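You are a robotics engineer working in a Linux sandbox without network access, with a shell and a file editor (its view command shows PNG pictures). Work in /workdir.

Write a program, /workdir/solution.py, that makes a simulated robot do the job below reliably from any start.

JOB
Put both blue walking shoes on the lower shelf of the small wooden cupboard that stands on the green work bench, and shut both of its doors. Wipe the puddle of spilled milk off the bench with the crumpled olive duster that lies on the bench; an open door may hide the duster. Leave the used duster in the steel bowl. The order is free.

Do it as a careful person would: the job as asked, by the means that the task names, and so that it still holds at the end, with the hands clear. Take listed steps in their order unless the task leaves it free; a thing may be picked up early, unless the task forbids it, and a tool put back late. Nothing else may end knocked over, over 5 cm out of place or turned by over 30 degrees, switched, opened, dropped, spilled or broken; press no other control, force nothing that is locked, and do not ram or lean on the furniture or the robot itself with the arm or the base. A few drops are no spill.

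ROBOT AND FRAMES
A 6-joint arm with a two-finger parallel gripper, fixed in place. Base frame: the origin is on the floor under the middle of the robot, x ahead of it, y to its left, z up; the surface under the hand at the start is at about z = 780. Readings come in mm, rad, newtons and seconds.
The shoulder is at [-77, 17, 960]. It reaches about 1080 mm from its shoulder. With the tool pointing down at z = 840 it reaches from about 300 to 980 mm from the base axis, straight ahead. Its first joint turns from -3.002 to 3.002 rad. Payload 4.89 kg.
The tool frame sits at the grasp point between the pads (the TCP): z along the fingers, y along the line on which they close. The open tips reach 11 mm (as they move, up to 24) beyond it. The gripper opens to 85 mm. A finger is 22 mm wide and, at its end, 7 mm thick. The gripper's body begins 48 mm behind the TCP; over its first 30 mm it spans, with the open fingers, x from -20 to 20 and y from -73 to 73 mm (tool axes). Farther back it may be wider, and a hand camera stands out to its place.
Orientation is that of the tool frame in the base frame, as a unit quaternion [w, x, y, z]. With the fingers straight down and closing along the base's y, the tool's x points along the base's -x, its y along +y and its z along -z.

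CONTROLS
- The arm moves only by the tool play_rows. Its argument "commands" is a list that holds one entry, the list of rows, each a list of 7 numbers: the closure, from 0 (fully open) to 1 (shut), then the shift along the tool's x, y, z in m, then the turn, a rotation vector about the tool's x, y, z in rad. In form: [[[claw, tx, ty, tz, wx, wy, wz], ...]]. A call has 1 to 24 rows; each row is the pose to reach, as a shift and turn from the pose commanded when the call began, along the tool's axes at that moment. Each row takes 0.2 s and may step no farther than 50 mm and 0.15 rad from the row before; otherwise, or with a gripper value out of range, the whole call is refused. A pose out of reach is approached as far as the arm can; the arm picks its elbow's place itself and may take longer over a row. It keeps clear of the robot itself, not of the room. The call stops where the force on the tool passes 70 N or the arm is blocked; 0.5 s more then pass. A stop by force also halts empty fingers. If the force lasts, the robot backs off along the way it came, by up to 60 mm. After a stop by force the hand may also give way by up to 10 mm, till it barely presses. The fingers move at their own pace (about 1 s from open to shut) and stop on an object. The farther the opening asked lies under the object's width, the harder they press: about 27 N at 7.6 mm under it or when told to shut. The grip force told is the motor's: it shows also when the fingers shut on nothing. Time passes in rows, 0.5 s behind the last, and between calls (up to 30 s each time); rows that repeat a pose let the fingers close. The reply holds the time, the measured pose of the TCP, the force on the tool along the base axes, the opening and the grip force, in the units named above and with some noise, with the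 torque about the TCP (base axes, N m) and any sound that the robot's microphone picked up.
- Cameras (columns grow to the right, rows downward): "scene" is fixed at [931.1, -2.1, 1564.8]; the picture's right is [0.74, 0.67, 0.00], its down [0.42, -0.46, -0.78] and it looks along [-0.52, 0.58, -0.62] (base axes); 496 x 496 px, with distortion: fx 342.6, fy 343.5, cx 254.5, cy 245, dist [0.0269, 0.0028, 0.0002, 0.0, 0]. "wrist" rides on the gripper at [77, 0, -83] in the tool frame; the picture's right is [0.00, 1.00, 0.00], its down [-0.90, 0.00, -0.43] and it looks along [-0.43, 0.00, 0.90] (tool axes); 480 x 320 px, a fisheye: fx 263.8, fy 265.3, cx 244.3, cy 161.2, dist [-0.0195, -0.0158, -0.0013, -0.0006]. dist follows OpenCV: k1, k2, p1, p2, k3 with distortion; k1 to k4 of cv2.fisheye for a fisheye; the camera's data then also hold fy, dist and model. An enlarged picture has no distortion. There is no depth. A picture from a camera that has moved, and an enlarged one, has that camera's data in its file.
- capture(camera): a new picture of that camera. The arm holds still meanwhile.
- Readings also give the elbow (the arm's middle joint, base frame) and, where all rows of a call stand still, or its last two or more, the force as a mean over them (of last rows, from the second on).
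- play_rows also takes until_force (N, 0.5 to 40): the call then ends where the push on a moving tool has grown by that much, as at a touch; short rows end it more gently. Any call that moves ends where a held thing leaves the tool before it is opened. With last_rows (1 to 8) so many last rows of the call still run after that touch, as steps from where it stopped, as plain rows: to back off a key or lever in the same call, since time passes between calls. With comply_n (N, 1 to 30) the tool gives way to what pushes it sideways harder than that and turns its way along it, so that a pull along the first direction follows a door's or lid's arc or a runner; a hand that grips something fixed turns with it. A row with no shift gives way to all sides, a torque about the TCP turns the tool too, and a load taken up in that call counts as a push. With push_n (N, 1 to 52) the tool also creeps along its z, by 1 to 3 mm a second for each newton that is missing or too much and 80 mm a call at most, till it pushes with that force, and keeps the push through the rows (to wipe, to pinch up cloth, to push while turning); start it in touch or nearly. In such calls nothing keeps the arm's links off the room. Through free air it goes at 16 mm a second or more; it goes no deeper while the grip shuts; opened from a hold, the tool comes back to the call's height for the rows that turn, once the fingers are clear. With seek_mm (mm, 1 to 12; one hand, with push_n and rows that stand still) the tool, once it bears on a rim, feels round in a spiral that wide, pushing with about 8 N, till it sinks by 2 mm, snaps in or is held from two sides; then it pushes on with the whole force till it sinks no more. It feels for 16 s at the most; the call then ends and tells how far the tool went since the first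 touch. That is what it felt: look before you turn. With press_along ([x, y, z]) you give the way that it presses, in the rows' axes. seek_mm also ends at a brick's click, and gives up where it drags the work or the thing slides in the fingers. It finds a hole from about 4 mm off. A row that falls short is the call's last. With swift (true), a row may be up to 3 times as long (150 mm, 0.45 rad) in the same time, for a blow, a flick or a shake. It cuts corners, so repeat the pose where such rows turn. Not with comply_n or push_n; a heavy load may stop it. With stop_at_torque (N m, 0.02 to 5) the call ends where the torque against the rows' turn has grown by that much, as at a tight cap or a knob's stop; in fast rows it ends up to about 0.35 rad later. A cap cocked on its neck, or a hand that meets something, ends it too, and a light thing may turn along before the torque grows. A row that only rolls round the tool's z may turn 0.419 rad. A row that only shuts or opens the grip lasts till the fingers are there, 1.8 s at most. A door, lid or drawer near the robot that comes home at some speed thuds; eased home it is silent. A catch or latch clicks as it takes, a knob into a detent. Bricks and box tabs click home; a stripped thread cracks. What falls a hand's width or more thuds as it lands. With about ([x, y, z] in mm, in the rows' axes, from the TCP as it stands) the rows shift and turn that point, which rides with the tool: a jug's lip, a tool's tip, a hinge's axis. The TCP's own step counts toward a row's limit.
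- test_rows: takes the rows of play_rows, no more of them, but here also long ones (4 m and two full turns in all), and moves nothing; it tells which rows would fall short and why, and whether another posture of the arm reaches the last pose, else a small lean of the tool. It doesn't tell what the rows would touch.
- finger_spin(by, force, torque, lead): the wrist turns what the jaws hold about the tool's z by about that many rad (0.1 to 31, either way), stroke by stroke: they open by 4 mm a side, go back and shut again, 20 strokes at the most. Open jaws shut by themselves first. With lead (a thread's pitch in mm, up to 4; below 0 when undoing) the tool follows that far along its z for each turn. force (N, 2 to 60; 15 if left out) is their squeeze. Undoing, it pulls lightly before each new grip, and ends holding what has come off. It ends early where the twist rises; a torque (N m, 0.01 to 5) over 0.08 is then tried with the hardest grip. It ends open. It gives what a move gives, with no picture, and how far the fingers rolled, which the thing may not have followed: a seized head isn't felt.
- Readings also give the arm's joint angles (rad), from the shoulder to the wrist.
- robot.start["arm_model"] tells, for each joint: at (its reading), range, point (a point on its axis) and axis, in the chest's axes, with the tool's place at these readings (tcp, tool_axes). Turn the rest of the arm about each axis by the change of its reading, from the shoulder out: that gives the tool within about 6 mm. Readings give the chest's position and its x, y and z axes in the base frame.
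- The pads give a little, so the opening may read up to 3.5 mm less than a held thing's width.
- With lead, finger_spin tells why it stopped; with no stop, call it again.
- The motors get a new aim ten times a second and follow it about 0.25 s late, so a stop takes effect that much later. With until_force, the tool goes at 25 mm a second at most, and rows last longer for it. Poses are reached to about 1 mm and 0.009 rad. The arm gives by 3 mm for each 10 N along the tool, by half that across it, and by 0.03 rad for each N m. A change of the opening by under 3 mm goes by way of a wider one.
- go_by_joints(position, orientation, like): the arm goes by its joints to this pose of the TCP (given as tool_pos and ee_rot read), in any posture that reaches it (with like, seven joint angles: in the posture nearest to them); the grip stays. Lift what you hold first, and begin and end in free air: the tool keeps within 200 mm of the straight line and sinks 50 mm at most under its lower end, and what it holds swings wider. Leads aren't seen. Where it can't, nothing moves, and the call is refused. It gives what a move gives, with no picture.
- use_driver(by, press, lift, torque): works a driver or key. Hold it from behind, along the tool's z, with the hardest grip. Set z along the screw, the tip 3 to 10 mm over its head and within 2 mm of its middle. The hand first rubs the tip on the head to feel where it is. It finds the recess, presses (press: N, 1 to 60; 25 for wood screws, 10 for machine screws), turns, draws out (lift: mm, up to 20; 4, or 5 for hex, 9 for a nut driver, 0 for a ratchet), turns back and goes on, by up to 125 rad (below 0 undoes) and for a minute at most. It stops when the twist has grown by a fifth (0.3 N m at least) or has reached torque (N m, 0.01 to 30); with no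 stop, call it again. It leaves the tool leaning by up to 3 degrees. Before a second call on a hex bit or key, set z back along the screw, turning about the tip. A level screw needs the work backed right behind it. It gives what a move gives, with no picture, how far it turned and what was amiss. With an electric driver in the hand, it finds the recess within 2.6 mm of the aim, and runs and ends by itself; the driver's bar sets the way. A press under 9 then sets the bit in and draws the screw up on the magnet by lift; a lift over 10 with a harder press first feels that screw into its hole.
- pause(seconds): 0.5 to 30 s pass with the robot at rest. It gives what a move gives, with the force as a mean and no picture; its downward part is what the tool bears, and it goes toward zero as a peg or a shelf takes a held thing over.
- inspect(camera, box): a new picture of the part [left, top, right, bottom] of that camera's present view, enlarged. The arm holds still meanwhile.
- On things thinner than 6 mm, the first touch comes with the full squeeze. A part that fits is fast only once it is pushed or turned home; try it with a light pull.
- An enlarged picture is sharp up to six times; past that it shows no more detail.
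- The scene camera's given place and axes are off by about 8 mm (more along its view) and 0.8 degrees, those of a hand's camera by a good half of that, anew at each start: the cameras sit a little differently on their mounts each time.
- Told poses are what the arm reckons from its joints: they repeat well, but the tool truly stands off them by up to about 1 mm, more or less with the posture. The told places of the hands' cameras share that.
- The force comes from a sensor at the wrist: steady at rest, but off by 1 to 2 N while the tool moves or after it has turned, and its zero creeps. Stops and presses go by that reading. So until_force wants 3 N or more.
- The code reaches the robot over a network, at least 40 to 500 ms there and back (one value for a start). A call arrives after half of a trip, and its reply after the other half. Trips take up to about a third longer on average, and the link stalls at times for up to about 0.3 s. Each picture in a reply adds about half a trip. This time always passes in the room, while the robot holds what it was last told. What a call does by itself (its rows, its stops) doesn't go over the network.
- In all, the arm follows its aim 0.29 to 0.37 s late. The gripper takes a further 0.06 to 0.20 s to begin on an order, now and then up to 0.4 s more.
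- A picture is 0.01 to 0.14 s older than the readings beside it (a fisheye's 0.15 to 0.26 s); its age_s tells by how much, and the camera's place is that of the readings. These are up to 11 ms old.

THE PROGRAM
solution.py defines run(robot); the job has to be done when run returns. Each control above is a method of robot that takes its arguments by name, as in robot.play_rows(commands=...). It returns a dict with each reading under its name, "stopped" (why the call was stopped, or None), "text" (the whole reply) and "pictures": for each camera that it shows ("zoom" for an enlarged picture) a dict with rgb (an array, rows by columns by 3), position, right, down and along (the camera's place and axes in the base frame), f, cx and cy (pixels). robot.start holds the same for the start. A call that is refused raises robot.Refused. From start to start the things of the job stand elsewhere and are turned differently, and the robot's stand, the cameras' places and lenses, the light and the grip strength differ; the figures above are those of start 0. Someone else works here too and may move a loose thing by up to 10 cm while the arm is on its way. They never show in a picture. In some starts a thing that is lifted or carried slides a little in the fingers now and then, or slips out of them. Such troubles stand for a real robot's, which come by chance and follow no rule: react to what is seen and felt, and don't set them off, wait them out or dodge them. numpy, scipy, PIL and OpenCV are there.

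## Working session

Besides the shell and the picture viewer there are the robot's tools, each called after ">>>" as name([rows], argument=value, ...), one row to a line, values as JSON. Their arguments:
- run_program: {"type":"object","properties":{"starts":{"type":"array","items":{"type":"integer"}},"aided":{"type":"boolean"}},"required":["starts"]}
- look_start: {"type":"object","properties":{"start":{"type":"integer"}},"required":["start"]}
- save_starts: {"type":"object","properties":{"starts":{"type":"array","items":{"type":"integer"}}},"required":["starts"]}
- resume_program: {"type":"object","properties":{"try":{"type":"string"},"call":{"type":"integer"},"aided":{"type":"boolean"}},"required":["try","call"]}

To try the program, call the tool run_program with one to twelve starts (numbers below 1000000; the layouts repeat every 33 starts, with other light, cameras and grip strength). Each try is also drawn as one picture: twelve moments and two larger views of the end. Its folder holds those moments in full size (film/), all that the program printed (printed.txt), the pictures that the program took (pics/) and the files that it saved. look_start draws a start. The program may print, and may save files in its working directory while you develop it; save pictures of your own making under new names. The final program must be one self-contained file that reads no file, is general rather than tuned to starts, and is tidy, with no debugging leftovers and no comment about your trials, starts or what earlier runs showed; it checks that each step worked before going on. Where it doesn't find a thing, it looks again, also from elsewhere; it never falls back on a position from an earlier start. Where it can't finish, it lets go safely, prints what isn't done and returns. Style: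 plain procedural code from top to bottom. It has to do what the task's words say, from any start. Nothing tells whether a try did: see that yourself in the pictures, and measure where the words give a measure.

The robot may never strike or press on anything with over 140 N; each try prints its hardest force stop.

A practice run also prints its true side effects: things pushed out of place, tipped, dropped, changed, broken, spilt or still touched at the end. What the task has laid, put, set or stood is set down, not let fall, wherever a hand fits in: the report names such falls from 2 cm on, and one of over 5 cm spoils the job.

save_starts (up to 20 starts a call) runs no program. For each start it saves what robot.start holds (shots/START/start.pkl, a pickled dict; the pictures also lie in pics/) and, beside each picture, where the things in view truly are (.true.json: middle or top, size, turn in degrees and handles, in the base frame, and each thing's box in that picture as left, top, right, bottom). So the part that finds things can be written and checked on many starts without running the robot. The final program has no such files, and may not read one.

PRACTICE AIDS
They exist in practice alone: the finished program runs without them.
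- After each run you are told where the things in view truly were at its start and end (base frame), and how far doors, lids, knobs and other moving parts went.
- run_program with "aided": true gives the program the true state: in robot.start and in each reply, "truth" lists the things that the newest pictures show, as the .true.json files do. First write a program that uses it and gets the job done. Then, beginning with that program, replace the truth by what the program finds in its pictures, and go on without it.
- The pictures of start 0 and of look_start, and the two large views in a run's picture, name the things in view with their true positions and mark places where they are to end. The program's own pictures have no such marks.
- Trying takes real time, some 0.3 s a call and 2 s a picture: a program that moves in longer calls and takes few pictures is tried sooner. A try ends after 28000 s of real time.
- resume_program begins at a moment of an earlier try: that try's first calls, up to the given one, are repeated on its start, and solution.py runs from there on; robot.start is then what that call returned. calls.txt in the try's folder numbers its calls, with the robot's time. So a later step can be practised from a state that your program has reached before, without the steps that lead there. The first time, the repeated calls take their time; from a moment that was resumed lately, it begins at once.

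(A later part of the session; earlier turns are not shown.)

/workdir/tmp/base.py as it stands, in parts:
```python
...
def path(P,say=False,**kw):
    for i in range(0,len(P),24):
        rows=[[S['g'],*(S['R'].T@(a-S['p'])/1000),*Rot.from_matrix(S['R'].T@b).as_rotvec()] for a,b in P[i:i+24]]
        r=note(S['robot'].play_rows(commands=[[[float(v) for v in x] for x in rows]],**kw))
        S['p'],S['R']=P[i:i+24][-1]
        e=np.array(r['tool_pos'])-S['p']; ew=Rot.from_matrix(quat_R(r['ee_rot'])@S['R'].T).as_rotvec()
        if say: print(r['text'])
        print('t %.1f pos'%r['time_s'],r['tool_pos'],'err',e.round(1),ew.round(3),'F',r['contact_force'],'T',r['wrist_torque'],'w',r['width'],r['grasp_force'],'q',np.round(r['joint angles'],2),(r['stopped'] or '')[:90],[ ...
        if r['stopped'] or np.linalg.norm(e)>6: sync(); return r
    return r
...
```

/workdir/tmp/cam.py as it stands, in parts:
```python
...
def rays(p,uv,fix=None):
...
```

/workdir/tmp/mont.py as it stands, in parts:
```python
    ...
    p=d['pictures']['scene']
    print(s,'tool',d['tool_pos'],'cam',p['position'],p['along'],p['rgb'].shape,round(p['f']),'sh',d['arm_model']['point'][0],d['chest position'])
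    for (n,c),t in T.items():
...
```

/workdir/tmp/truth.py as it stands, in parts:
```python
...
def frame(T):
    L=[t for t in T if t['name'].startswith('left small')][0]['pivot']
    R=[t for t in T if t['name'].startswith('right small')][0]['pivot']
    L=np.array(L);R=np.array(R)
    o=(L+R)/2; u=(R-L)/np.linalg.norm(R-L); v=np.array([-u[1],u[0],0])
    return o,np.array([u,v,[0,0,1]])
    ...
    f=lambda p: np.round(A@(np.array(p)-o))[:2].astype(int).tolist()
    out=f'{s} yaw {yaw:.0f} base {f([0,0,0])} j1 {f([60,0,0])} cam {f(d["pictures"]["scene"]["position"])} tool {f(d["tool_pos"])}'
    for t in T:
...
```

View /workdir/tmp/a.png

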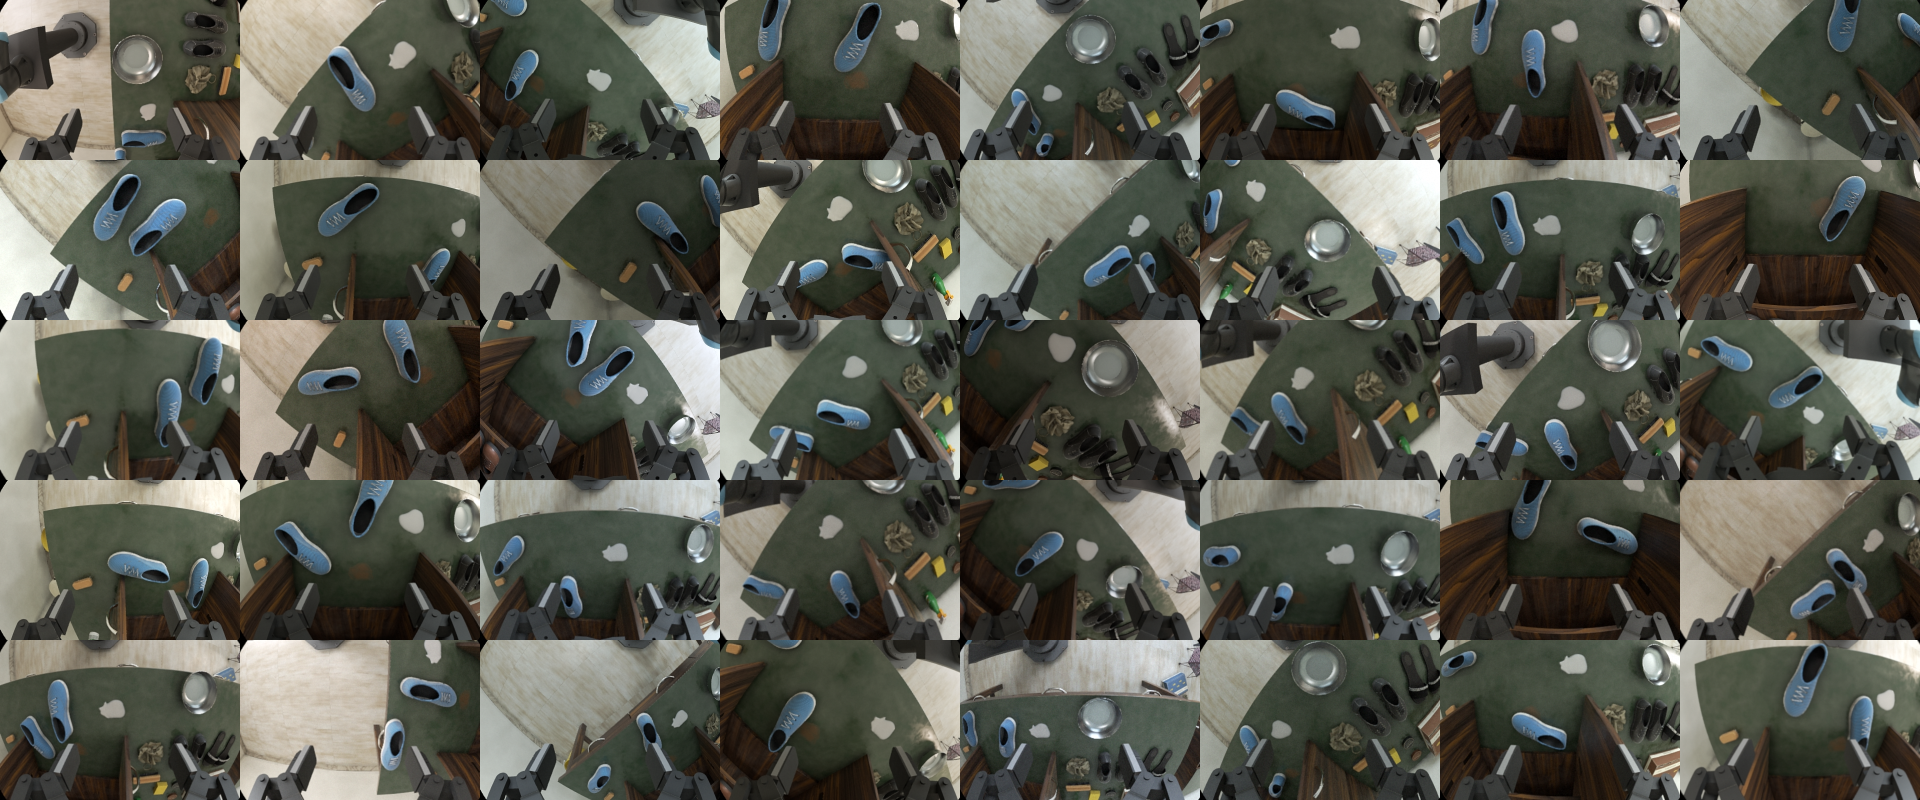

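```bash
mkdir -p /workdir/parts; cd /workdir; cat > parts/p1.py <<'E'
"""Shelve both blue shoes, shut the cupboard, wipe up the milk, leave the duster in the bowl.

Lengths are in mm and angles in degrees, joint angles in rad. Once the cupboard is found,
all is reckoned in its frame: the origin on the floor midway between the hinges, x to the
right, y into the cupboard.

A hand pose is (x, y, z, heading, tilt): the fingers lean from straight down by the tilt
toward the heading, and they close level, across the heading.
A shoe is (x, y, heading): its middle, and the way that its toe points.
A solid is (x, y, heading, half length, half width, rounding, bottom, top).
"""
from itertools import product

import cv2
import numpy as np
from scipy import ndimage
from scipy.optimize import least_squares, minimize
from scipy.sparse.csgraph import dijkstra
from scipy.spatial.transform import Rotation

UP = np.array([0.0, 0.0, 1.0])
BENCH = 780.0                       # height of the bench
SHELF, SHELF_FRONT = 798.0, 11.0    # height and front edge of the lower shelf
CUPBOARD_TOP = 1240.0
HINGE, DOOR_WIDTH, DOOR_HALF = 270.0, 268.0, 9.0
LEFT, RIGHT = -1, 1
BOWL_RADIUS, BOWL_RIM = 85.0, 846.0
SHOE_HALF = 125.0
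OPEN = 85.0
HAND_CAMERA, CAMERA_LEAN = np.array([77.0, 0.0, -84.0]), 25.5
CARRY = 40.0                        # a carried shoe's sole over the bench
STOWED = 32.0                       # least y of any part of a shelved shoe

state = {}


# ---------------------------------------------------------------- geometry

def toward(heading):
    """Level unit vectors for headings."""
    angle = np.radians(heading)
    return np.stack([np.cos(angle), np.sin(angle), np.zeros_like(angle)], -1)


def turned(heading):
    """The matrix of a turn about the vertical."""
    return np.column_stack([toward(heading), toward(heading + 90.0), UP])


def wrapped(angle):
    return (angle + 180.0) % 360.0 - 180.0


def grid(*values):
    """Every combination of the values, one in each row."""
    return np.array(list(product(*values)), float)


def hand_axes(poses):
    """The tool's x, y and z axes, as columns, for hand poses."""
    ahead, tilt = toward(poses[..., 3]), np.radians(poses[..., 4:5])
    x = -ahead * np.cos(tilt) - UP * np.sin(tilt)
    z = ahead * np.sin(tilt) - UP * np.cos(tilt)
    return np.stack([x, np.cross(z, x), z], -1)


def shifted(poses, by):
    """Hand poses moved without a turn."""
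    moved = np.array(poses, float)
    moved[..., :3] += by
    return moved


def block(x0, x1, y0, y1, bottom, top):
    return [(x0 + x1) / 2, (y0 + y1) / 2, 0, (x1 - x0) / 2, (y1 - y0) / 2, 0, bottom, top]


def post(x, y, radius, bottom, top):
    return [x, y, 0, 0, 0, radius, bottom, top]


def door_point(side, angle, along, out):
    """The place so far along a door from its hinge, and so far out of its middle plane."""
    cos, sin = np.cos(np.radians(angle)), np.sin(np.radians(angle))
    return np.stack([side * (HINGE - along * cos + out * sin), -along * sin - out * cos], -1)


def door_solids(side, angle):
    """A door's leaf and its handle."""
    leaf, handle = door_point(side, angle, DOOR_WIDTH / 2, 0), door_point(side, angle, 220, 25)
    return [[*leaf, side * angle, DOOR_WIDTH / 2, DOOR_HALF, 0, BENCH + 4, CUPBOARD_TOP - 20],
            [*handle, side * angle, 8, 22, 0, 905, 1055]]


def carcass_solids():
    """The cupboard's sides, its back, its laden upper shelf and its top."""
    return [block(-280, -262, SHELF_FRONT, 390, BENCH, CUPBOARD_TOP),
            block(262, 280, SHELF_FRONT, 390, BENCH, CUPBOARD_TOP),
            block(-280, 280, 375, 390, BENCH, CUPBOARD_TOP),
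            block(-280, 280, 38, 390, 1012, CUPBOARD_TOP),
            block(-280, 280, -DOOR_HALF, 390, CUPBOARD_TOP - 18, CUPBOARD_TOP)]


def cupboard_solids():
    doors = [solid for side, angle in state["doors"].items() for solid in door_solids(side, angle)]
    return carcass_solids() + doors


def shoe_solids(shoe):
    """A standing shoe's rear and front."""
    floor = SHELF if shoe[1] > SHELF_FRONT else BENCH
    rear, front = shoe[:2] - 45 * toward(shoe[2])[:2], shoe[:2] + 58 * toward(shoe[2])[:2]
    return [[*rear, shoe[2], 45, 0, 35, floor, floor + 78],
            [*front, shoe[2], 24, 0, 44, floor, floor + 64]]


def room_solids(shoes=None, doors=True):
    """What the arm has to keep off: its own stand, the furniture, the bowl and the shoes."""
    solids = [block(-1500, 1500, state["bench_front"], 450, 0, BENCH)]
    for x, y, heading, *shape in ([10, -44, 0, 145, 180, 0, 0, 797], post(60, 0, 66, 797, 1030),
                                  post(-92, -158, 30, 797, 1500),
                                  [-50, -160, 15, 45, 125, 0, 1480, 1580]):
        solids.append([*from_base([x, y, 0])[:2], heading - state["yaw"], *shape])
    if not state["doors"]:
        return solids + [block(-1500, 1500, -1500, 1500, 0, BENCH)]
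    solids += cupboard_solids() if doors else carcass_solids()
    solids += [block(-280, 280, SHELF_FRONT, 390, BENCH, SHELF),
               block(-1500, -280, 0, 450, BENCH, 1080), block(280, 1500, 0, 450, BENCH, 1080),
               block(-280, 280, 30, 390, CUPBOARD_TOP, CUPBOARD_TOP + 40)]
    if state["bowl"] is not None:
        solids.append(post(*state["bowl"], BOWL_RADIUS + 3, BENCH, BOWL_RIM))
    for shoe in state["shoes"] if shoes is None else shoes:
        solids += shoe_solids(shoe)
    return solids


def distance_to(points, solids):
    """How far points lie from the nearest of the solids; negative inside."""
    x, y, heading, length, width, rounding, bottom, top = np.array(solids, np.float32).T
    points = np.asarray(points, np.float32)
    dx, dy, z = points[..., 0:1] - x, points[..., 1:2] - y, points[..., 2:3]
    cos, sin = np.cos(np.radians(heading)), np.sin(np.radians(heading))

    def beyond(a, b):
        outside = np.sqrt(np.maximum(a, 0) ** 2 + np.maximum(b, 0) ** 2)
        return outside + np.minimum(np.maximum(a, b), 0)

    flat = beyond(abs(dx * cos + dy * sin) - length, abs(dy * cos - dx * sin) - width) - rounding
    return beyond(flat, np.maximum(bottom - z, z - top)).min(-1)


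def ray_lengths(origin, rays, solids):
    """How far rays go till they meet one of the (unrounded) solids; infinite if never."""
    nearest = np.full(rays.shape[:-1], np.inf)
    for x, y, heading, length, width, _, bottom, top in solids:
        axes = turned(heading)
        start, way = (origin - [x, y, (bottom + top) / 2]) @ axes, rays @ axes + 1e-9
        enter, leave = 0.0, np.inf
        for k, half in enumerate((length, width, (top - bottom) / 2)):
            one, two = (-half - start[..., k]) / way[..., k], (half - start[..., k]) / way[..., k]
            enter = np.maximum(enter, np.minimum(one, two))
            leave = np.minimum(leave, np.maximum(one, two))
        nearest = np.where(enter < leave, np.minimum(nearest, enter), nearest)
    return nearest


def from_base(point):
    return (np.asarray(point, float) - state["origin"]) @ turned(state["yaw"])


# ---------------------------------------------------------------- the arm's shape and reach

def measure_arm(start):
    """The links' lengths and the joints' ranges, from the robot's model of itself."""
    model = start["arm_model"]
    point, left = np.array(model["point"]), np.array(model["axis"][1])

    def span(i, j):
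        step = point[j] - point[i]
        return np.linalg.norm(step - left * (step @ left))

    return {"foot": point[0] + start["chest position"], "upper": span(1, 3), "fore": span(3, 4),
            "side": (point[5] - point[0]) @ left,
            "link": (point[6] - point[5]) @ -np.array(model["axis"][5]),
            "hand": (np.array(model["tcp"]) - point[5]) @ np.array(model["axis"][6]),
            "range": np.delete(np.array(model["range"]), 2, 0)}


def posture(poses):
    """For hand poses: the joint angles, the joints' places, and the reach to spare."""
    arm, axes = state["arm"], hand_axes(poses)
    foot, upper, fore = from_base(arm["foot"]), arm["upper"], arm["fore"]
    x, z = axes[..., 0], axes[..., 2]
    wrist = poses[:, :3] - arm["hand"] * z
    out = wrist - foot
    swing = np.degrees(np.arctan2(out[:, 1], out[:, 0])
                       - np.arcsin(np.minimum(arm["side"] / np.hypot(out[:, 0], out[:, 1]), 1)))
    ahead, left = toward(swing), toward(swing + 90)
    bend = np.arccos((z * left).sum(1).clip(-0.9999, 0.9999))
    link = np.cross(z, left) / np.sin(bend)[:, None]
    knuckle = wrist - arm["link"] * link
    forearm_end = knuckle - arm["side"] * left
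    far, high = ((forearm_end - foot) * ahead).sum(1), forearm_end[:, 2] - foot[2]
    stretch = np.hypot(far, high)
    fold = np.arccos(((stretch ** 2 - upper ** 2 - fore ** 2) / (2 * upper * fore)).clip(-1, 1))
    lift = np.arctan2(far, high) - np.arctan2(fore * np.sin(fold), upper + fore * np.cos(fold))
    pitch = lift + fold - np.arctan2(-link[:, 2], (link * ahead).sum(1))
    roll = np.arctan2(-(x * np.cross(z, link)).sum(1), -(x * link).sum(1))
    elbow = foot + upper * (np.sin(lift)[:, None] * ahead + np.cos(lift)[:, None] * UP)
    angles = np.column_stack([np.radians(wrapped(swing + state["yaw"])), lift, fold, pitch, bend,
                              roll])
    places = {"shoulder": foot + arm["side"] * left, "upper_end": elbow + arm["side"] * left,
              "elbow": elbow, "forearm_end": forearm_end, "knuckle": knuckle, "wrist": wrist}
    return angles, places, upper + fore - stretch


def hand_balls(opening):
    """Balls (x, y, z, radius in the tool frame) that fill the hand; the fingertips come first."""
    half, tip = opening / 2, 24 - 13 * (opening / OPEN) ** 3
    balls = [[x, side * (half + 2), tip - back, 7]
             for x in (-5, 5) for side in (-1, 1) for back in (7, 20)]
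    for side in (-1, 1):
        balls += [[0, side * (half + 4), tip - 42, 16], [0, side * (0.5 * half + 33), -62, 20]]
    balls += [[0, 0, -72, 26], [0, 0, -105, 41], [0, 0, -145, 41], [0, 0, -190, 42],
              [0, 0, -270, 42], [82, 0, -93, 24], [55, 0, -98, 12], [-46, 0, -85, 28]]
    return np.array(balls, float)


def clearance(poses, solids, opening=OPEN, load=None, tips=True):
    """The least room that arm, hand and load have at each pose; joint limits count as walls."""
    poses = np.atleast_2d(poses)
    angles, at, spare = posture(poses)
    balls = hand_balls(opening)[0 if tips else 8:]
    hand_count = len(balls)
    if load is not None:
        balls = np.vstack([balls, load])
    centres = poses[:, None, :3] + balls[:, :3] @ hand_axes(poses).transpose(0, 2, 1)
    links = [("wrist", "knuckle", (0, 0.5, 1, 1.35), 44), ("knuckle", "forearm_end", (0.5, 1.2), 44),
             ("forearm_end", "elbow", (0, 0.15, 0.3, 0.45, 0.6, 0.75), 46),
             ("elbow", "upper_end", (0, 0.5, 1), 66), ("upper_end", "shoulder", (0.25, 0.5), 56)]
    on_links = [at[a] + part * (at[b] - at[a]) for a, b, parts, _ in links for part in parts]
    centres = np.concatenate([centres, np.stack(on_links, 1)], 1)
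    radii = np.r_[balls[:, 3], [radius for _, _, parts, radius in links for _ in parts]]
    room = (distance_to(centres, solids) - radii).min(1)

    near_tool = slice(0, len(balls) + 4)
    for a, b, radius, part in (("shoulder", "upper_end", 62, near_tool),
                               ("elbow", "forearm_end", 46, slice(0, hand_count))):
        along, to = (at[b] - at[a])[:, None], centres[:, part] - at[a][:, None]
        share = ((to * along).sum(2) / (along * along).sum(2)).clip(0, 1)
        apart = np.linalg.norm(to - share[..., None] * along, axis=2)
        room = np.minimum(room, (apart - radii[part] - radius).min(1))
    if load is not None:
        middle = centres[:, hand_count:len(balls), 1].mean(1)
        room = np.minimum(room, middle - state["bench_front"] - 25)

    low, high = state["arm"]["range"].T.copy()
    low[2], low[4], high[4] = -1, 0.35, 2.6
    in_range = np.minimum(angles - low, high - angles).min(1)
    return np.minimum(room, np.minimum(200 * in_range, 4 * spare))


# ---------------------------------------------------------------- routes

def apart(a, b):
    """How far two hand poses lie apart, a degree counting as 3 mm."""
    return np.linalg.norm((np.asarray(a) - b) * [1, 1, 1, 3, 3], axis=-1)


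def between(a, b, step=12.0):
    """Poses on the straight way from a to b, with both ends."""
    return np.linspace(a, b, int(apart(a, b) / step) + 2)


def unwound(poses):
    """The same poses with the headings counted as the last joint has to turn for them."""
    poses = np.array(poses, float)
    angles = posture(np.atleast_2d(poses))[0]
    natural = np.degrees(angles[:, 0] - angles[:, 5]) - state["yaw"]
    natural = natural.reshape(poses.shape[:-1])
    poses[..., 3] = natural + wrapped(poses[..., 3] - natural)
    return poses


def find_route(start, goal, room_at, stops, margin):
    """The shortest chain of straight moves by way of some of the stops, or None.

    The margin shrinks near an end that has less room itself."""
    ends = unwound([start, goal])
    end_room = room_at(ends)

    def has_room(poses):
        wanted = np.minimum(margin, (end_room - 2 + 0.15 * apart(poses[:, None], ends)).min(1))
        return room_at(poses) >= wanted

    if has_room(between(*ends)).all():
        return ends
    stops = unwound(stops)
    nodes = np.vstack([ends, stops[has_room(stops)][:160]])
    length = apart(nodes[:, None], nodes) + 15
    linked = length <= np.sort(length, 1)[:, min(18, len(nodes) - 1), None]
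    linked[:2] = True
    length[~(linked | linked.T)] = 0
    checked = set()
    for _ in range(500):
        before = dijkstra(length, indices=1, return_predecessors=True)[1]
        if before[0] < 0:
            return None
        chain = [0]
        while chain[-1] != 1:
            chain.append(before[chain[-1]])
        for i, j in zip(chain, chain[1:]):
            if (i, j) not in checked and not has_room(between(nodes[i], nodes[j])).all():
                length[i, j] = length[j, i] = 0
                break
            checked.add((i, j))
        else:
            return nodes[chain]
    return None


def free_route(start, goal, solids, opening, load=None):
    """A route through the air, well over whatever lies on the bench."""
    ends, random = unwound([start, goal]), state["random"]
    stops = [shifted(end, rise * UP - back * toward(90.0)) for end in ends
             for rise, back in product((0, 50, 120, 220, 400), (0, 80, 200)) if rise or back]
    low, high = ends.min(0) - [250, 250, 0, 35, 20], ends.max(0) + [250, 150, 0, 35, 15]
    low[2], high[2] = BENCH + 150, CUPBOARD_TOP + 150
    stops = np.vstack([stops, random.uniform(low, high, (500, 5))])
    for margin in (22, 10):
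        route = find_route(start, goal, lambda poses: clearance(poses, solids, opening, load),
                           stops, margin)
        if route is not None:
            return route
    return None


# ---------------------------------------------------------------- moving

def keep(reading):
    """Note a reply; "stopped" tells whether its call ended early."""
    state["reading"] = reading
    return reading


def tool_now():
    """The tool's place and axes as last read."""
    w, x, y, z = state["reading"]["ee_rot"]
    axes = Rotation.from_quat([x, y, z, w]).as_matrix()
    return from_base(state["reading"]["tool_pos"]), turned(state["yaw"]).T @ axes


def hand_now():
    place, axes = tool_now()
    heading = np.degrees(np.arctan2(-axes[0, 1], axes[1, 1]))
    tilt = np.degrees(np.arctan2(axes[:, 2] @ toward(heading), -axes[2, 2]))
    return unwound([*place, heading, tilt])


def width_now():
    return state["reading"]["width"]


def play(poses, **options):
    """Run through poses, one for each row. Tells whether all rows ran to their end."""
    closure = 1 - state["opening"] / OPEN
    for first in range(0, len(poses), 24):
        part = np.array(poses[first:first + 24])
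        place, axes = tool_now()
        shifts = (part[:, :3] - place) @ axes / 1000
        turns = Rotation.from_matrix(axes.T @ hand_axes(part)).as_rotvec()
        rows = np.column_stack([np.full(len(part), closure), shifts, turns])
        if keep(state["robot"].play_rows(commands=[rows.tolist()], **options))["stopped"]:
            return False
    return True


def follow(route, step=42.0, **options):
    """Move from here through the poses of a route. Tells whether the hand got to its end."""
    poses, last = [], hand_now()
    for pose in np.atleast_2d(route).astype(float):
        pose[3] = unwound(pose)[3]
        if apart(last, pose) > 4:
            poses += [*between(last, pose, min(step, 22.0) if apart(last, pose) < 60 else step)[1:]]
            poses += [pose]
        else:
            poses += [] if poses else [pose]
        last = pose
    return play(fine_turns(poses), **options) and apart(hand_now(), last) < 12


def fine_turns(poses):
    """The same way, with more rows wherever one row would turn the tool too far."""
    rows, last = [], hand_now()
    for pose in poses:
        count = int(np.hypot(*(pose - last)[3:]) / 7.5) + 1
        rows += [*np.linspace(last, pose, count + 1)[1:]]
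        last = pose
    return rows


def set_opening(opening):
    state["opening"] = opening
    play([hand_now()])


def travel(goal, load=None):
    """Go to a pose by a clear route. Tells whether the hand got there."""
    for _ in range(2):
        route = free_route(hand_now(), goal, room_solids(), width_now(), load)
        if route is None:
            return False
        if follow(route[1:]):
            return True
    return False
E
cat > parts/p3.py <<'E'


# ---------------------------------------------------------------- planning for the shoes

# A grip is (place along the shoe, height over its sole, lean toward the toe, camera at the toe).
SHELVING_GRIPS = [(-88, 46, 35, 0), (-90, 46, 45, 0), (-85, 46, 25, 0)]
TURNING_GRIPS = [(along, 38 + abs(lean) / 3, lean, flipped)
                 for lean, along in ((0, -35), (0, -60), (0, -85), (15, -55), (-20, -55), (-20, -85))
                 for flipped in (0, 1)] + [(-85, 46, 25, 1)] + SHELVING_GRIPS


def grip_poses(shoes, grip, floor=BENCH):
    """The hand poses that hold shoes by a grip, their soles at the height of the floor."""
    along, height, lean, flipped = grip
    shoes = np.asarray(shoes, float)
    poses = np.zeros(shoes.shape[:-1] + (5,))
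    poses[..., :2] = shoes[..., :2] + along * toward(shoes[..., 2])[..., :2]
    poses[..., 2:] = [floor + height, 180 * flipped, -lean if flipped else lean]
    poses[..., 3] += shoes[..., 2]
    return poses


def held_shoe(pose, grip):
    """Where the shoe is that a hand holds by this grip."""
    heading = pose[..., 3:4] - 180 * grip[3]
    return np.concatenate([pose[..., :2] - grip[0] * toward(heading[..., 0])[..., :2], heading], -1)


def shoe_balls(grip):
    """Balls in the tool frame that fill a shoe held by this grip."""
    along, radius = [-90, -55, -20, 15, 45, 70, 92], [35, 35, 35, 39, 44, 43, 35]
    pose = grip_poses([0, 0, 0], grip, 0)
    centres = np.column_stack([along, np.zeros(7), np.full(7, 39)])
    return np.column_stack([(centres - pose[:3]) @ hand_axes(pose), radius])


def shoe_front(shoes):
    """The least y of any part of each shoe."""
    rise = np.sin(np.radians(shoes[..., 2]))
    return shoes[..., 1] + np.minimum(-91 * rise - 34, 82 * rise - 43)


def shoe_back(shoes):
    """The greatest y of any part of each shoe."""
    rise = np.sin(np.radians(shoes[..., 2]))
    return shoes[..., 1] + np.maximum(-91 * rise + 34, 82 * rise + 43)


def way_in(poses, solids):
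    """For each grip pose: the best place to come to it from, and the least room on that way."""
    poses = np.atleast_2d(poses)
    back = -hand_axes(poses)[..., 2]
    level = back * [1, 1, 0]
    best, best_room = poses.copy(), np.full(len(poses), -np.inf)
    for way, bonus in ((back * 110, 6), (back * 50 + UP * 55, 3), (UP * 90, 0),
                       (level * 130 + UP * 45, 0)):
        room = np.min([clearance(shifted(poses, way * part), solids) for part in (0, 0.35, 0.7, 1)], 0)
        clear_of_shoe = np.broadcast_to(way, back.shape)[:, 2] + np.linalg.norm(level, axis=1) * 60 > 70
        better = clear_of_shoe & (np.minimum(room, 15) + bonus * (room > 10) > best_room)
        best[better], best_room[better] = shifted(poses, way)[better], np.minimum(room, 15)[better]
        best_room[better] += bonus * (room[better] > 10)
    return best, best_room


def push_poses(shoes, lean):
    """The hand poses at which the fingertips just touch the heels of shoes on the shelf."""
    tip = 24 * np.sin(np.radians(lean))
    return grip_poses(shoes, (-SHOE_HALF - tip, 52, lean, 0), SHELF)


def pushed_home(shoes):
    """Where shoes stand once they are pushed along their length far enough into the cupboard."""
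    rise = np.maximum(np.sin(np.radians(shoes[..., 2:3])), 0.3)
    way = np.maximum(STOWED + 12 - shoe_front(shoes)[..., None], 0) / rise
    return shoes + way * toward(shoes[..., 2])


def shelf_places(grip, others):
    """The places on the shelf where this grip can set a shoe down, the best first, with costs."""
    heels = grid(np.arange(-190, 191, 15), np.arange(60, -46, -15), (90, 83, 76, 97, 104))
    shoes = heels + SHOE_HALF * toward(heels[:, 2])
    solids, home = room_solids(others), pushed_home(shoes)
    raised = [solid for solid in solids if solid[7] > SHELF]
    poses, load = grip_poses(shoes, grip, SHELF), shoe_balls(grip)
    room = np.min([clearance(poses, solids), clearance(poses, raised, load=load),
                   clearance(shifted(poses, UP * (BENCH + CARRY - SHELF)), raised, load=load),
                   clearance(shifted(poses, -60 * toward(shoes[:, 2]) + 25 * UP), solids)], 0)
    pushing = np.max([clearance(push_poses(home, lean), solids, 30) for lean in (40, 55)], 0)
    toes = home[:, None, :] * [1, 1, 0] + [[[0, 0, SHELF + 39]]] \
        + np.array([-90, 0, 45, 85])[:, None] * toward(home[:, 2])[:, None]
    beside = (distance_to(toes, raised) - [35, 36, 44, 40]).min(1)
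    push = np.linalg.norm(home - shoes, axis=1)
    usable = (room >= 10) & (beside >= 12) & ((push == 0) | (pushing >= 8))
    wanted = np.clip(from_base(state["arm"]["foot"])[0] / 2 - 60, -200, 80)
    first = all(other[1] < SHELF_FRONT for other in others)
    cost = (abs(heels[:, 0] - wanted) * (1.0 if first else 0.15) + 0.6 * push + 35 * (push > 0)
            + 1.2 * abs(heels[:, 2] - 90) + 0.2 * abs(heels[:, 1] - 60)
            - 2 * np.minimum(room, 22) - np.minimum(beside, 35))
    order = np.argsort(np.where(usable, cost, np.inf))[:usable.sum()]
    return shoes[order], cost[order]


def carry_route(shoe, place, grip, solids, height):
    """A level route for a held shoe, or None."""
    random, load = state["random"], shoe_balls(grip)
    ends = unwound(grip_poses([shoe, place], grip, BENCH + height))
    headings = held_shoe(ends, grip)[:, 2]
    low, high = [-300, state["bench_front"], headings.min() - 25], [330, 0, headings.max() + 25]
    near = [end + random.normal(0, [45, 45, 14], (45, 3)) for end in (shoe, place)]
    backed = [place - far * toward(place[2]) for far in (60, 120, 180, 240, 300)]
    stops = grip_poses(np.vstack([backed, *near, random.uniform(low, high, (600, 3))]), grip,
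                       BENCH + height)
    return find_route(*ends, lambda poses: clearance(poses, solids, 66, load), stops, 14)


def route_length(route):
    return apart(route[1:], route[:-1]).sum()


def plan_shelving(shoe, others, places, litter, height):
    """The best way to take a shoe straight to the shelf: (cost, grip, place, route), or None."""
    solids, plans = room_solids(others) + litter, []
    for grip in SHELVING_GRIPS:
        spots, costs = places[grip]
        room = way_in(grip_poses(shoe, grip), solids)[1][0]
        if len(spots) and room >= 8:
            plans.append((costs[0] - 2 * room + 5 * SHELVING_GRIPS.index(grip), grip, spots[0]))
    for cost, grip, place in sorted(plans, key=lambda plan: plan[0]):
        route = carry_route(shoe, place, grip, solids, height)
        if route is not None:
            return cost + 0.1 * route_length(route), grip, place, route
    return None


def plan_turning(shoe, others, places, litter, height):
    """A way to set a shoe down on the bench so that it can be shelved from there, or None."""
    solids = room_solids(others) + litter
    raised = [solid for solid in solids if solid[7] > BENCH]
    spots = grid(np.arange(-180, 221, 40), np.arange(state["bench_front"] + 110, -130, 40),
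                 (90, 60, 120, 30, 150, 0))
    cost = np.full(len(spots), np.inf)
    for grip in SHELVING_GRIPS:
        if len(places[grip][0]):
            poses = grip_poses(spots, grip)
            room = np.minimum(way_in(poses, solids)[1],
                              clearance(poses, raised, load=shoe_balls(grip)) - 8)
            to_shelf = np.linalg.norm((spots - places[grip][0][0]) * [1, 0.5, 2], axis=1)
            cost = np.minimum(cost, np.where(room >= 13, places[grip][1][0] + 0.3 * to_shelf, np.inf))
    spots, cost = spots[np.isfinite(cost)], cost[np.isfinite(cost)]
    plans = []
    for rank, grip in enumerate(TURNING_GRIPS):
        pick = unwound(grip_poses(shoe, grip))
        room = way_in(pick, solids)[1][0]
        if room >= 3 and len(spots):
            poses = unwound(grip_poses(spots, grip))
            total = cost + 0.15 * apart(poses, pick) - 6 * min(room, 15) + 2 * rank
            total[way_in(poses, solids)[1] < 12] = np.inf
            plans += [(total[k] + 12 * n, grip, spots[k]) for n, k in enumerate(np.argsort(total)[:15:3])
                      if np.isfinite(total[k])]
    for cost, grip, spot in sorted(plans, key=lambda plan: plan[0])[:10]:
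        route = carry_route(shoe, spot, grip, solids, height)
        if route is not None and plan_shelving(spot, others, places, litter, CARRY):
            return cost + 0.1 * route_length(route), grip, spot, route
    return None


def plan_move(shoes):
    """Which shoe to move next and how: (shoe, other shoes, grip, place, route), or None."""
    choices = []
    for shoe in shoes:
        others = [other for other in shoes if other is not shoe]
        if shoe[1] < SHELF_FRONT + 25:
            choices.append((shoe, others, {grip: shelf_places(grip, others) for grip in SHELVING_GRIPS}))
    for litter, height in ((state["litter"], CARRY), ([], CARRY), ([], 100)):
        for planner in (plan_shelving, plan_turning):
            plans = [(planner(*choice, litter, height), choice) for choice in choices]
            plans = [(plan[0], *choice[:2], *plan[1:]) for plan, choice in plans if plan]
            if plans:
                return min(plans, key=lambda plan: plan[0])[1:]
    return None
E
cat > tmp/plantest.py <<'E'
import sys,time; sys.path.insert(0,'tmp')
import truth
exec(open('parts/p1.py').read()); exec(open('parts/p3.py').read())
np.set_printoptions(precision=0,suppress=True,linewidth=200)
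def setup(s):
    d,T=truth.load(s); o,A=truth.frame(T); yaw=np.degrees(np.arctan2(A[0,1],A[0,0]))
    state.clear(); state.update(origin=o,yaw=yaw,arm=measure_arm(d),doors={-1:95.,1:80.},bench_front=-550.,random=np.random.default_rng(0),reading=d,opening=85)
    state['bowl']=[from_base(t['centre'])[:2] for t in T if 'bowl' in t['name']][0]
    state['shoes']=[np.r_[from_base(t['centre'])[:2],wrapped(t['yaw']-yaw)] for t in T if t['name']=='walking shoe']
    state['litter']=[post(-240,-385,50,780,825),[400,-224,20,48,18,0,780,825]]
    return d
if __name__=='__main__':
  for s in map(int,sys.argv[1:]):
    d=setup(s); out=f'{s} foot {from_base(state["arm"]["foot"])[:2]}'
    q=posture(hand_now()[None])[0][0]; assert abs(q-np.delete(d['joint angles'],2)).max()<0.012,(q,d['joint angles'])
    for k in range(6):
        if all(x[1]>40 for x in state['shoes']): break
        t=time.time(); p=plan_move(state['shoes'])
        if p is None: out+=f'\n   FAIL {time.time()-t:.1f}s'; break
        shoe,others,grip,place,route=p
        out+=f'\n   {shoe} -> {place} heel {shoe_front(place):.0f} grip {np.array(grip)} n{len(route)} len {route_length(route):.0f} z{route[0,2]-grip[1]-780:.0f} {time.time()-t:.1f}s'
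        state['shoes']=others+[pushed_home(place) if place[1]>40 else place]
    print(out,flush=True)
E
export OMP_NUM_THREADS=1 OPENBLAS_NUM_THREADS=1; (timeout 550 python3 tmp/plantest.py $(seq 0 16) > tmp/pa.txt 2>&1 & timeout 550 python3 tmp/plantest.py $(seq 17 32) > tmp/pb.txt 2>&1; wait); cat tmp/pa.txt tmp/pb.txt | tr -s ' ' | tr -d '.' | head -150
```

```text
0 foot [-470 -974]
 [ -78 -385 84] -> [-160 125 90] heel 0 grip [-90 46 45 0] n2 len 515 z40 12s
 [ 163 -515 0] -> [-55 91 76] heel -31 grip [-90 46 45 0] n3 len 596 z40 05s
1 foot [-587 -832]
 [ -67 -435 73] -> [-175 184 97] heel 60 grip [-90 46 45 0] n2 len 624 z40 14s
 [ 315 -402 22] -> [-55 155 90] heel 30 grip [-90 46 45 0] n3 len 803 z40 08s
2 foot [-221 -882]
 [ 285 -377 -177] -> [-160 125 90] heel 0 grip [-85 46 25 0] n4 len 905 z40 14s
 [ 18 -172 -85] -> [ 20 -160 30] heel -240 grip [-35 38 0 0] n2 len 348 z40 22s
 [ 20 -160 30] -> [-25 185 90] heel 60 grip [-90 46 45 0] n2 len 351 z40 05s
3 foot [ -80 -864]
 [ -51 -339 68] -> [-100 185 90] heel 60 grip [-90 46 45 0] n2 len 522 z40 13s
 [ 239 -387 68] -> [ 20 185 90] heel 60 grip [-90 46 45 0] n6 len 726 z40 08s
4 foot [-588 -832]
 [ 99 -176 19] -> [-175 184 97] heel 60 grip [-90 46 45 0] n3 len 427 z40 10s
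 [ -74 -415 -115] -> [-55 139 83] heel 15 grip [-88 46 35 0] n3 len 817 z40 07s
5 foot [-130 -814]
 [ 297 -454 2] -> [-100 181 104] heel 59 grip [-90 46 45 0] n7 len 990 z40 16s
 [ -96 -119 -23] -> [ 20 -160 30] heel -240 grip [-35 38 0 0] n2 len 211 z40 22s
 [ 20 -160 30] -> [ 35 170 90] heel 45 grip [-90 46 45 0] n2 len 350 z40 05s
6 foot [-230 -814]
 [-123 -266 -87] -> [-175 155 90] heel 30 grip [-88 46 35 0] n3 len 674 z40 12s
 [ 89 -435 67] -> [-40 155 90] heel 30 grip [-88 46 35 0] n2 len 595 z40 05s
7 foot [ -37 -882]
 [ 147 -447 36] -> [-70 185 90] heel 60 grip [-90 46 45 0] n3 len 677 z40 12s
 [-106 -191 -61] -> [-175 124 97] heel -0 grip [-85 46 25 0] n7 len 711 z40 07s
8 foot [ -38 -882]
 [ 141 -329 -180] -> [-85 185 90] heel 60 grip [-90 46 45 0] n4 len 666 z40 14s
 [ 204 -471 14] -> [ 50 184 83] heel 60 grip [-90 46 45 0] n3 len 672 z40 06s
9 foot [ -80 -864]
 [ 246 -438 37] -> [-100 121 76] heel -1 grip [-85 46 25 0] n7 len 783 z40 27s
 [-123 -174 -119] -> [ 20 -160 120] heel -273 grip [-35 38 0 0] n2 len 393 z40 24s
 [ 20 -160 120] -> [ 50 184 83] heel 60 grip [-90 46 45 0] n3 len 357 z40 05s
10 foot [ -37 -882]
 [ -89 -185 -96] -> [-100 -160 150] heel -240 grip [-35 38 0 1] n2 len 343 z40 27s
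 [-100 -160 150] -> [-85 185 90] heel 60 grip [-90 46 45 0] n2 len 355 z40 10s
 FAIL 27s
11 foot [ 13 -832]
 [-191 -150 118] -> [-55 185 90] heel 60 grip [-90 46 45 0] n2 len 348 z40 10s
 [ 83 -293 159] -> [-100 -160 120] heel -273 grip [-35 38 0 0] n2 len 257 z40 23s
 [-100 -160 120] -> [-175 169 97] heel 45 grip [-90 46 45 0] n2 len 343 z40 05s
12 foot [-587 -831]
 [-127 -156 58] -> [-130 125 90] heel 0 grip [-85 46 25 0] n3 len 310 z40 10s
 [ -21 -343 1] -> [-25 91 76] heel -31 grip [-85 46 25 0] n2 len 423 z40 05s
13 foot [-221 -882]
 [ -87 -140 102] -> [-160 155 90] heel 30 grip [-88 46 35 0] n2 len 309 z40 09s
 [ 30 -464 151] -> [ -20 -160 120] heel -273 grip [-35 38 0 0] n2 len 312 z40 25s
 [ -20 -160 120] -> [-25 185 90] heel 60 grip [-90 46 45 0] n2 len 348 z40 05s
14 foot [-130 -864]
 [ 152 -328 115] -> [-130 185 90] heel 60 grip [-90 46 45 0] n2 len 602 z40 10s
 [ -97 -397 97] -> [ 5 125 90] heel 0 grip [-85 46 25 0] n2 len 530 z40 05s
15 foot [-180 -664]
 [-124 -194 -118] -> [-100 -160 150] heel -240 grip [-35 38 0 1] n2 len 279 z40 39s
 [-100 -160 150] -> [-145 185 90] heel 60 grip [-90 46 45 0] n2 len 371 z40 11s
 [ -63 -493 -179] -> [ -20 -160 120] heel -273 grip [-85 38 0 0] n2 len 316 z40 15s
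 [ -20 -160 120] -> [-10 185 90] heel 60 grip [-90 46 45 0] n2 len 347 z40 05s
16 foot [ 20 -764]
 [ 63 -263 -92] -> [ 20 -160 30] heel -240 grip [-35 38 0 0] n2 len 377 z40 32s
 [ 20 -160 30] -> [-55 185 90] heel 60 grip [-90 46 45 0] n2 len 350 z40 10s
 [ -76 -440 -104] -> [-100 -160 150] heel -240 grip [-35 38 0 1] n3 len 411 z40 22s
 [-100 -160 150] -> [-175 169 97] heel 45 grip [-90 46 45 0] n2 len 356 z40 06s
17 foot [ -38 -882]
 [ 220 -438 -39] -> [-85 185 90] heel 60 grip [-90 46 45 0] n7 len 955 z40 16s
 [ -58 -334 -114] -> [ 35 124 83] heel -0 grip [-85 46 25 0] n5 len 683 z40 07s
18 foot [ -22 -781]
 [ 88 -399 -58] -> [-70 155 90] heel 30 grip [-88 46 35 0] n3 len 607 z40 10s
 [ -79 -354 90] -> [ 20 -160 90] heel -285 grip [-35 38 0 0] n2 len 217 z40 21s
 [ 20 -160 90] -> [ 65 184 83] heel 60 grip [-90 46 45 0] n3 len 350 z40 06s
19 foot [ -38 -882]
 [ -74 -262 115] -> [-85 185 90] heel 60 grip [-90 46 45 0] n2 len 447 z40 11s
 [ 224 -361 -59] -> [ 100 -160 30] heel -240 grip [-35 38 0 0] n5 len 427 z40 21s
 [ 100 -160 30] -> [ 50 184 83] heel 60 grip [-90 46 45 0] n2 len 340 z40 06s
20 foot [-221 -882]
 [ 73 -231 82] -> [-160 185 90] heel 60 grip [-90 46 45 0] n3 len 471 z40 15s
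 [ -85 -447 -97] -> [-25 185 90] heel 60 grip [-90 46 45 0] n3 len 726 z40 08s
21 foot [-138 -781]
 [ 122 -418 85] -> [-130 125 90] heel 0 grip [-85 46 25 0] n3 len 616 z40 12s
 [ -72 -307 -107] -> [ -20 -200 150] heel -280 grip [-35 38 0 1] n2 len 322 z40 23s
 [ -20 -200 150] -> [ 5 185 90] heel 60 grip [-90 46 45 0] n3 len 409 z40 05s
22 foot [ 13 -832]
 [ 124 -450 119] -> [-55 185 90] heel 60 grip [-90 46 45 0] n3 len 674 z40 15s
 [ -80 -262 -111] -> [-175 154 97] heel 30 grip [-88 46 35 0] n5 len 942 z40 07s
23 foot [-221 -882]
 [ -85 -422 81] -> [-160 125 90] heel 0 grip [-85 46 25 0] n2 len 550 z40 11s
 [ 228 -340 -172] -> [-25 125 90] heel 0 grip [-85 46 25 0] n3 len 706 z40 07s
24 foot [ -30 -914]
 [ 158 -309 -14] -> [-70 185 90] heel 60 grip [-90 46 45 0] n3 len 833 z40 12s
 [-141 -218 -87] -> [ 20 -160 30] heel -240 grip [-35 38 0 1] n2 len 375 z40 20s
 [ 20 -160 30] -> [ 50 169 83] heel 45 grip [-90 46 45 0] n2 len 340 z40 05s
25 foot [ -80 -864]
 [ 146 -285 128] -> [-100 185 90] heel 60 grip [-90 46 45 0] n3 len 562 z40 10s
 [ -90 -451 -111] -> [ 20 -160 120] heel -273 grip [-35 38 0 1] n2 len 464 z40 20s
 [ 20 -160 120] -> [ 20 185 90] heel 60 grip [-90 46 45 0] n3 len 351 z40 05s
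26 foot [ -80 -864]
 [ -37 -152 93] -> [-100 185 90] heel 60 grip [-90 46 45 0] n2 len 344 z40 10s
 [ 258 -379 -143] -> [ 60 -160 120] heel -273 grip [-35 38 0 1] n3 len 436 z40 21s
 [ 60 -160 120] -> [ 20 185 90] heel 60 grip [-90 46 45 0] n3 len 366 z40 06s
27 foot [-138 -781]
 [ -73 -120 -109] -> [-100 -160 150] heel -240 grip [-35 38 0 1] n2 len 317 z40 253s
 [-100 -160 150] -> [-130 185 90] heel 60 grip [-90 46 45 0] n2 len 366 z40 14s
 [ 223 -434 117] -> [ 5 185 90] heel 60 grip [-90 46 45 0] n3 len 680 z40 06s
28 foot [-223 -882]
 [-103 -233 -97] -> [-160 125 90] heel 0 grip [-85 46 25 0] n3 len 621 z40 10s
 [ 191 -396 -143] -> [ 20 -160 120] heel -273 grip [-35 38 0 1] n3 len 401 z40 18s
 [ 20 -160 120] -> [-25 185 90] heel 60 grip [-90 46 45 0] n2 len 356 z40 05s
29 foot [ -30 -914]
 [ 30 -151 61] -> [-70 185 90] heel 60 grip [-90 46 45 0] n2 len 341 z40 17s
 [ 285 -395 1] -> [ 50 169 83] heel 45 grip [-90 46 45 0] n3 len 756 z40 08s
30 foot [ 20 -664]
 [-144 -166 164] -> [-55 185 90] heel 60 grip [-90 46 45 0] n2 len 362 z40 11s
 [ 134 -273 66] -> [-100 -160 90] heel -285 grip [-35 38 0 0] n2 len 256 z40 21s
 [-100 -160 90] -> [-175 169 97] heel 45 grip [-90 46 45 0] n3 len 337 z40 06s
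31 foot [-587 -831]
 [ -79 -354 90] -> [-175 184 97] heel 60 grip [-90 46 45 0] n2 len 545 z40 10s
 [ 122 -361 3] -> [-55 155 90] heel 30 grip [-90 46 45 0] n3 len 540 z40 06s
32 foot [ -80 -864]
 [ 142 -243 109] -> [-100 185 90] heel 60 grip [-90 46 45 0] n2 len 506 z40 14s
 [ -22 -390 -87] -> [ 20 185 90] heel 60 grip [-90 46 45 0] n2 len 664 z40 05s
```

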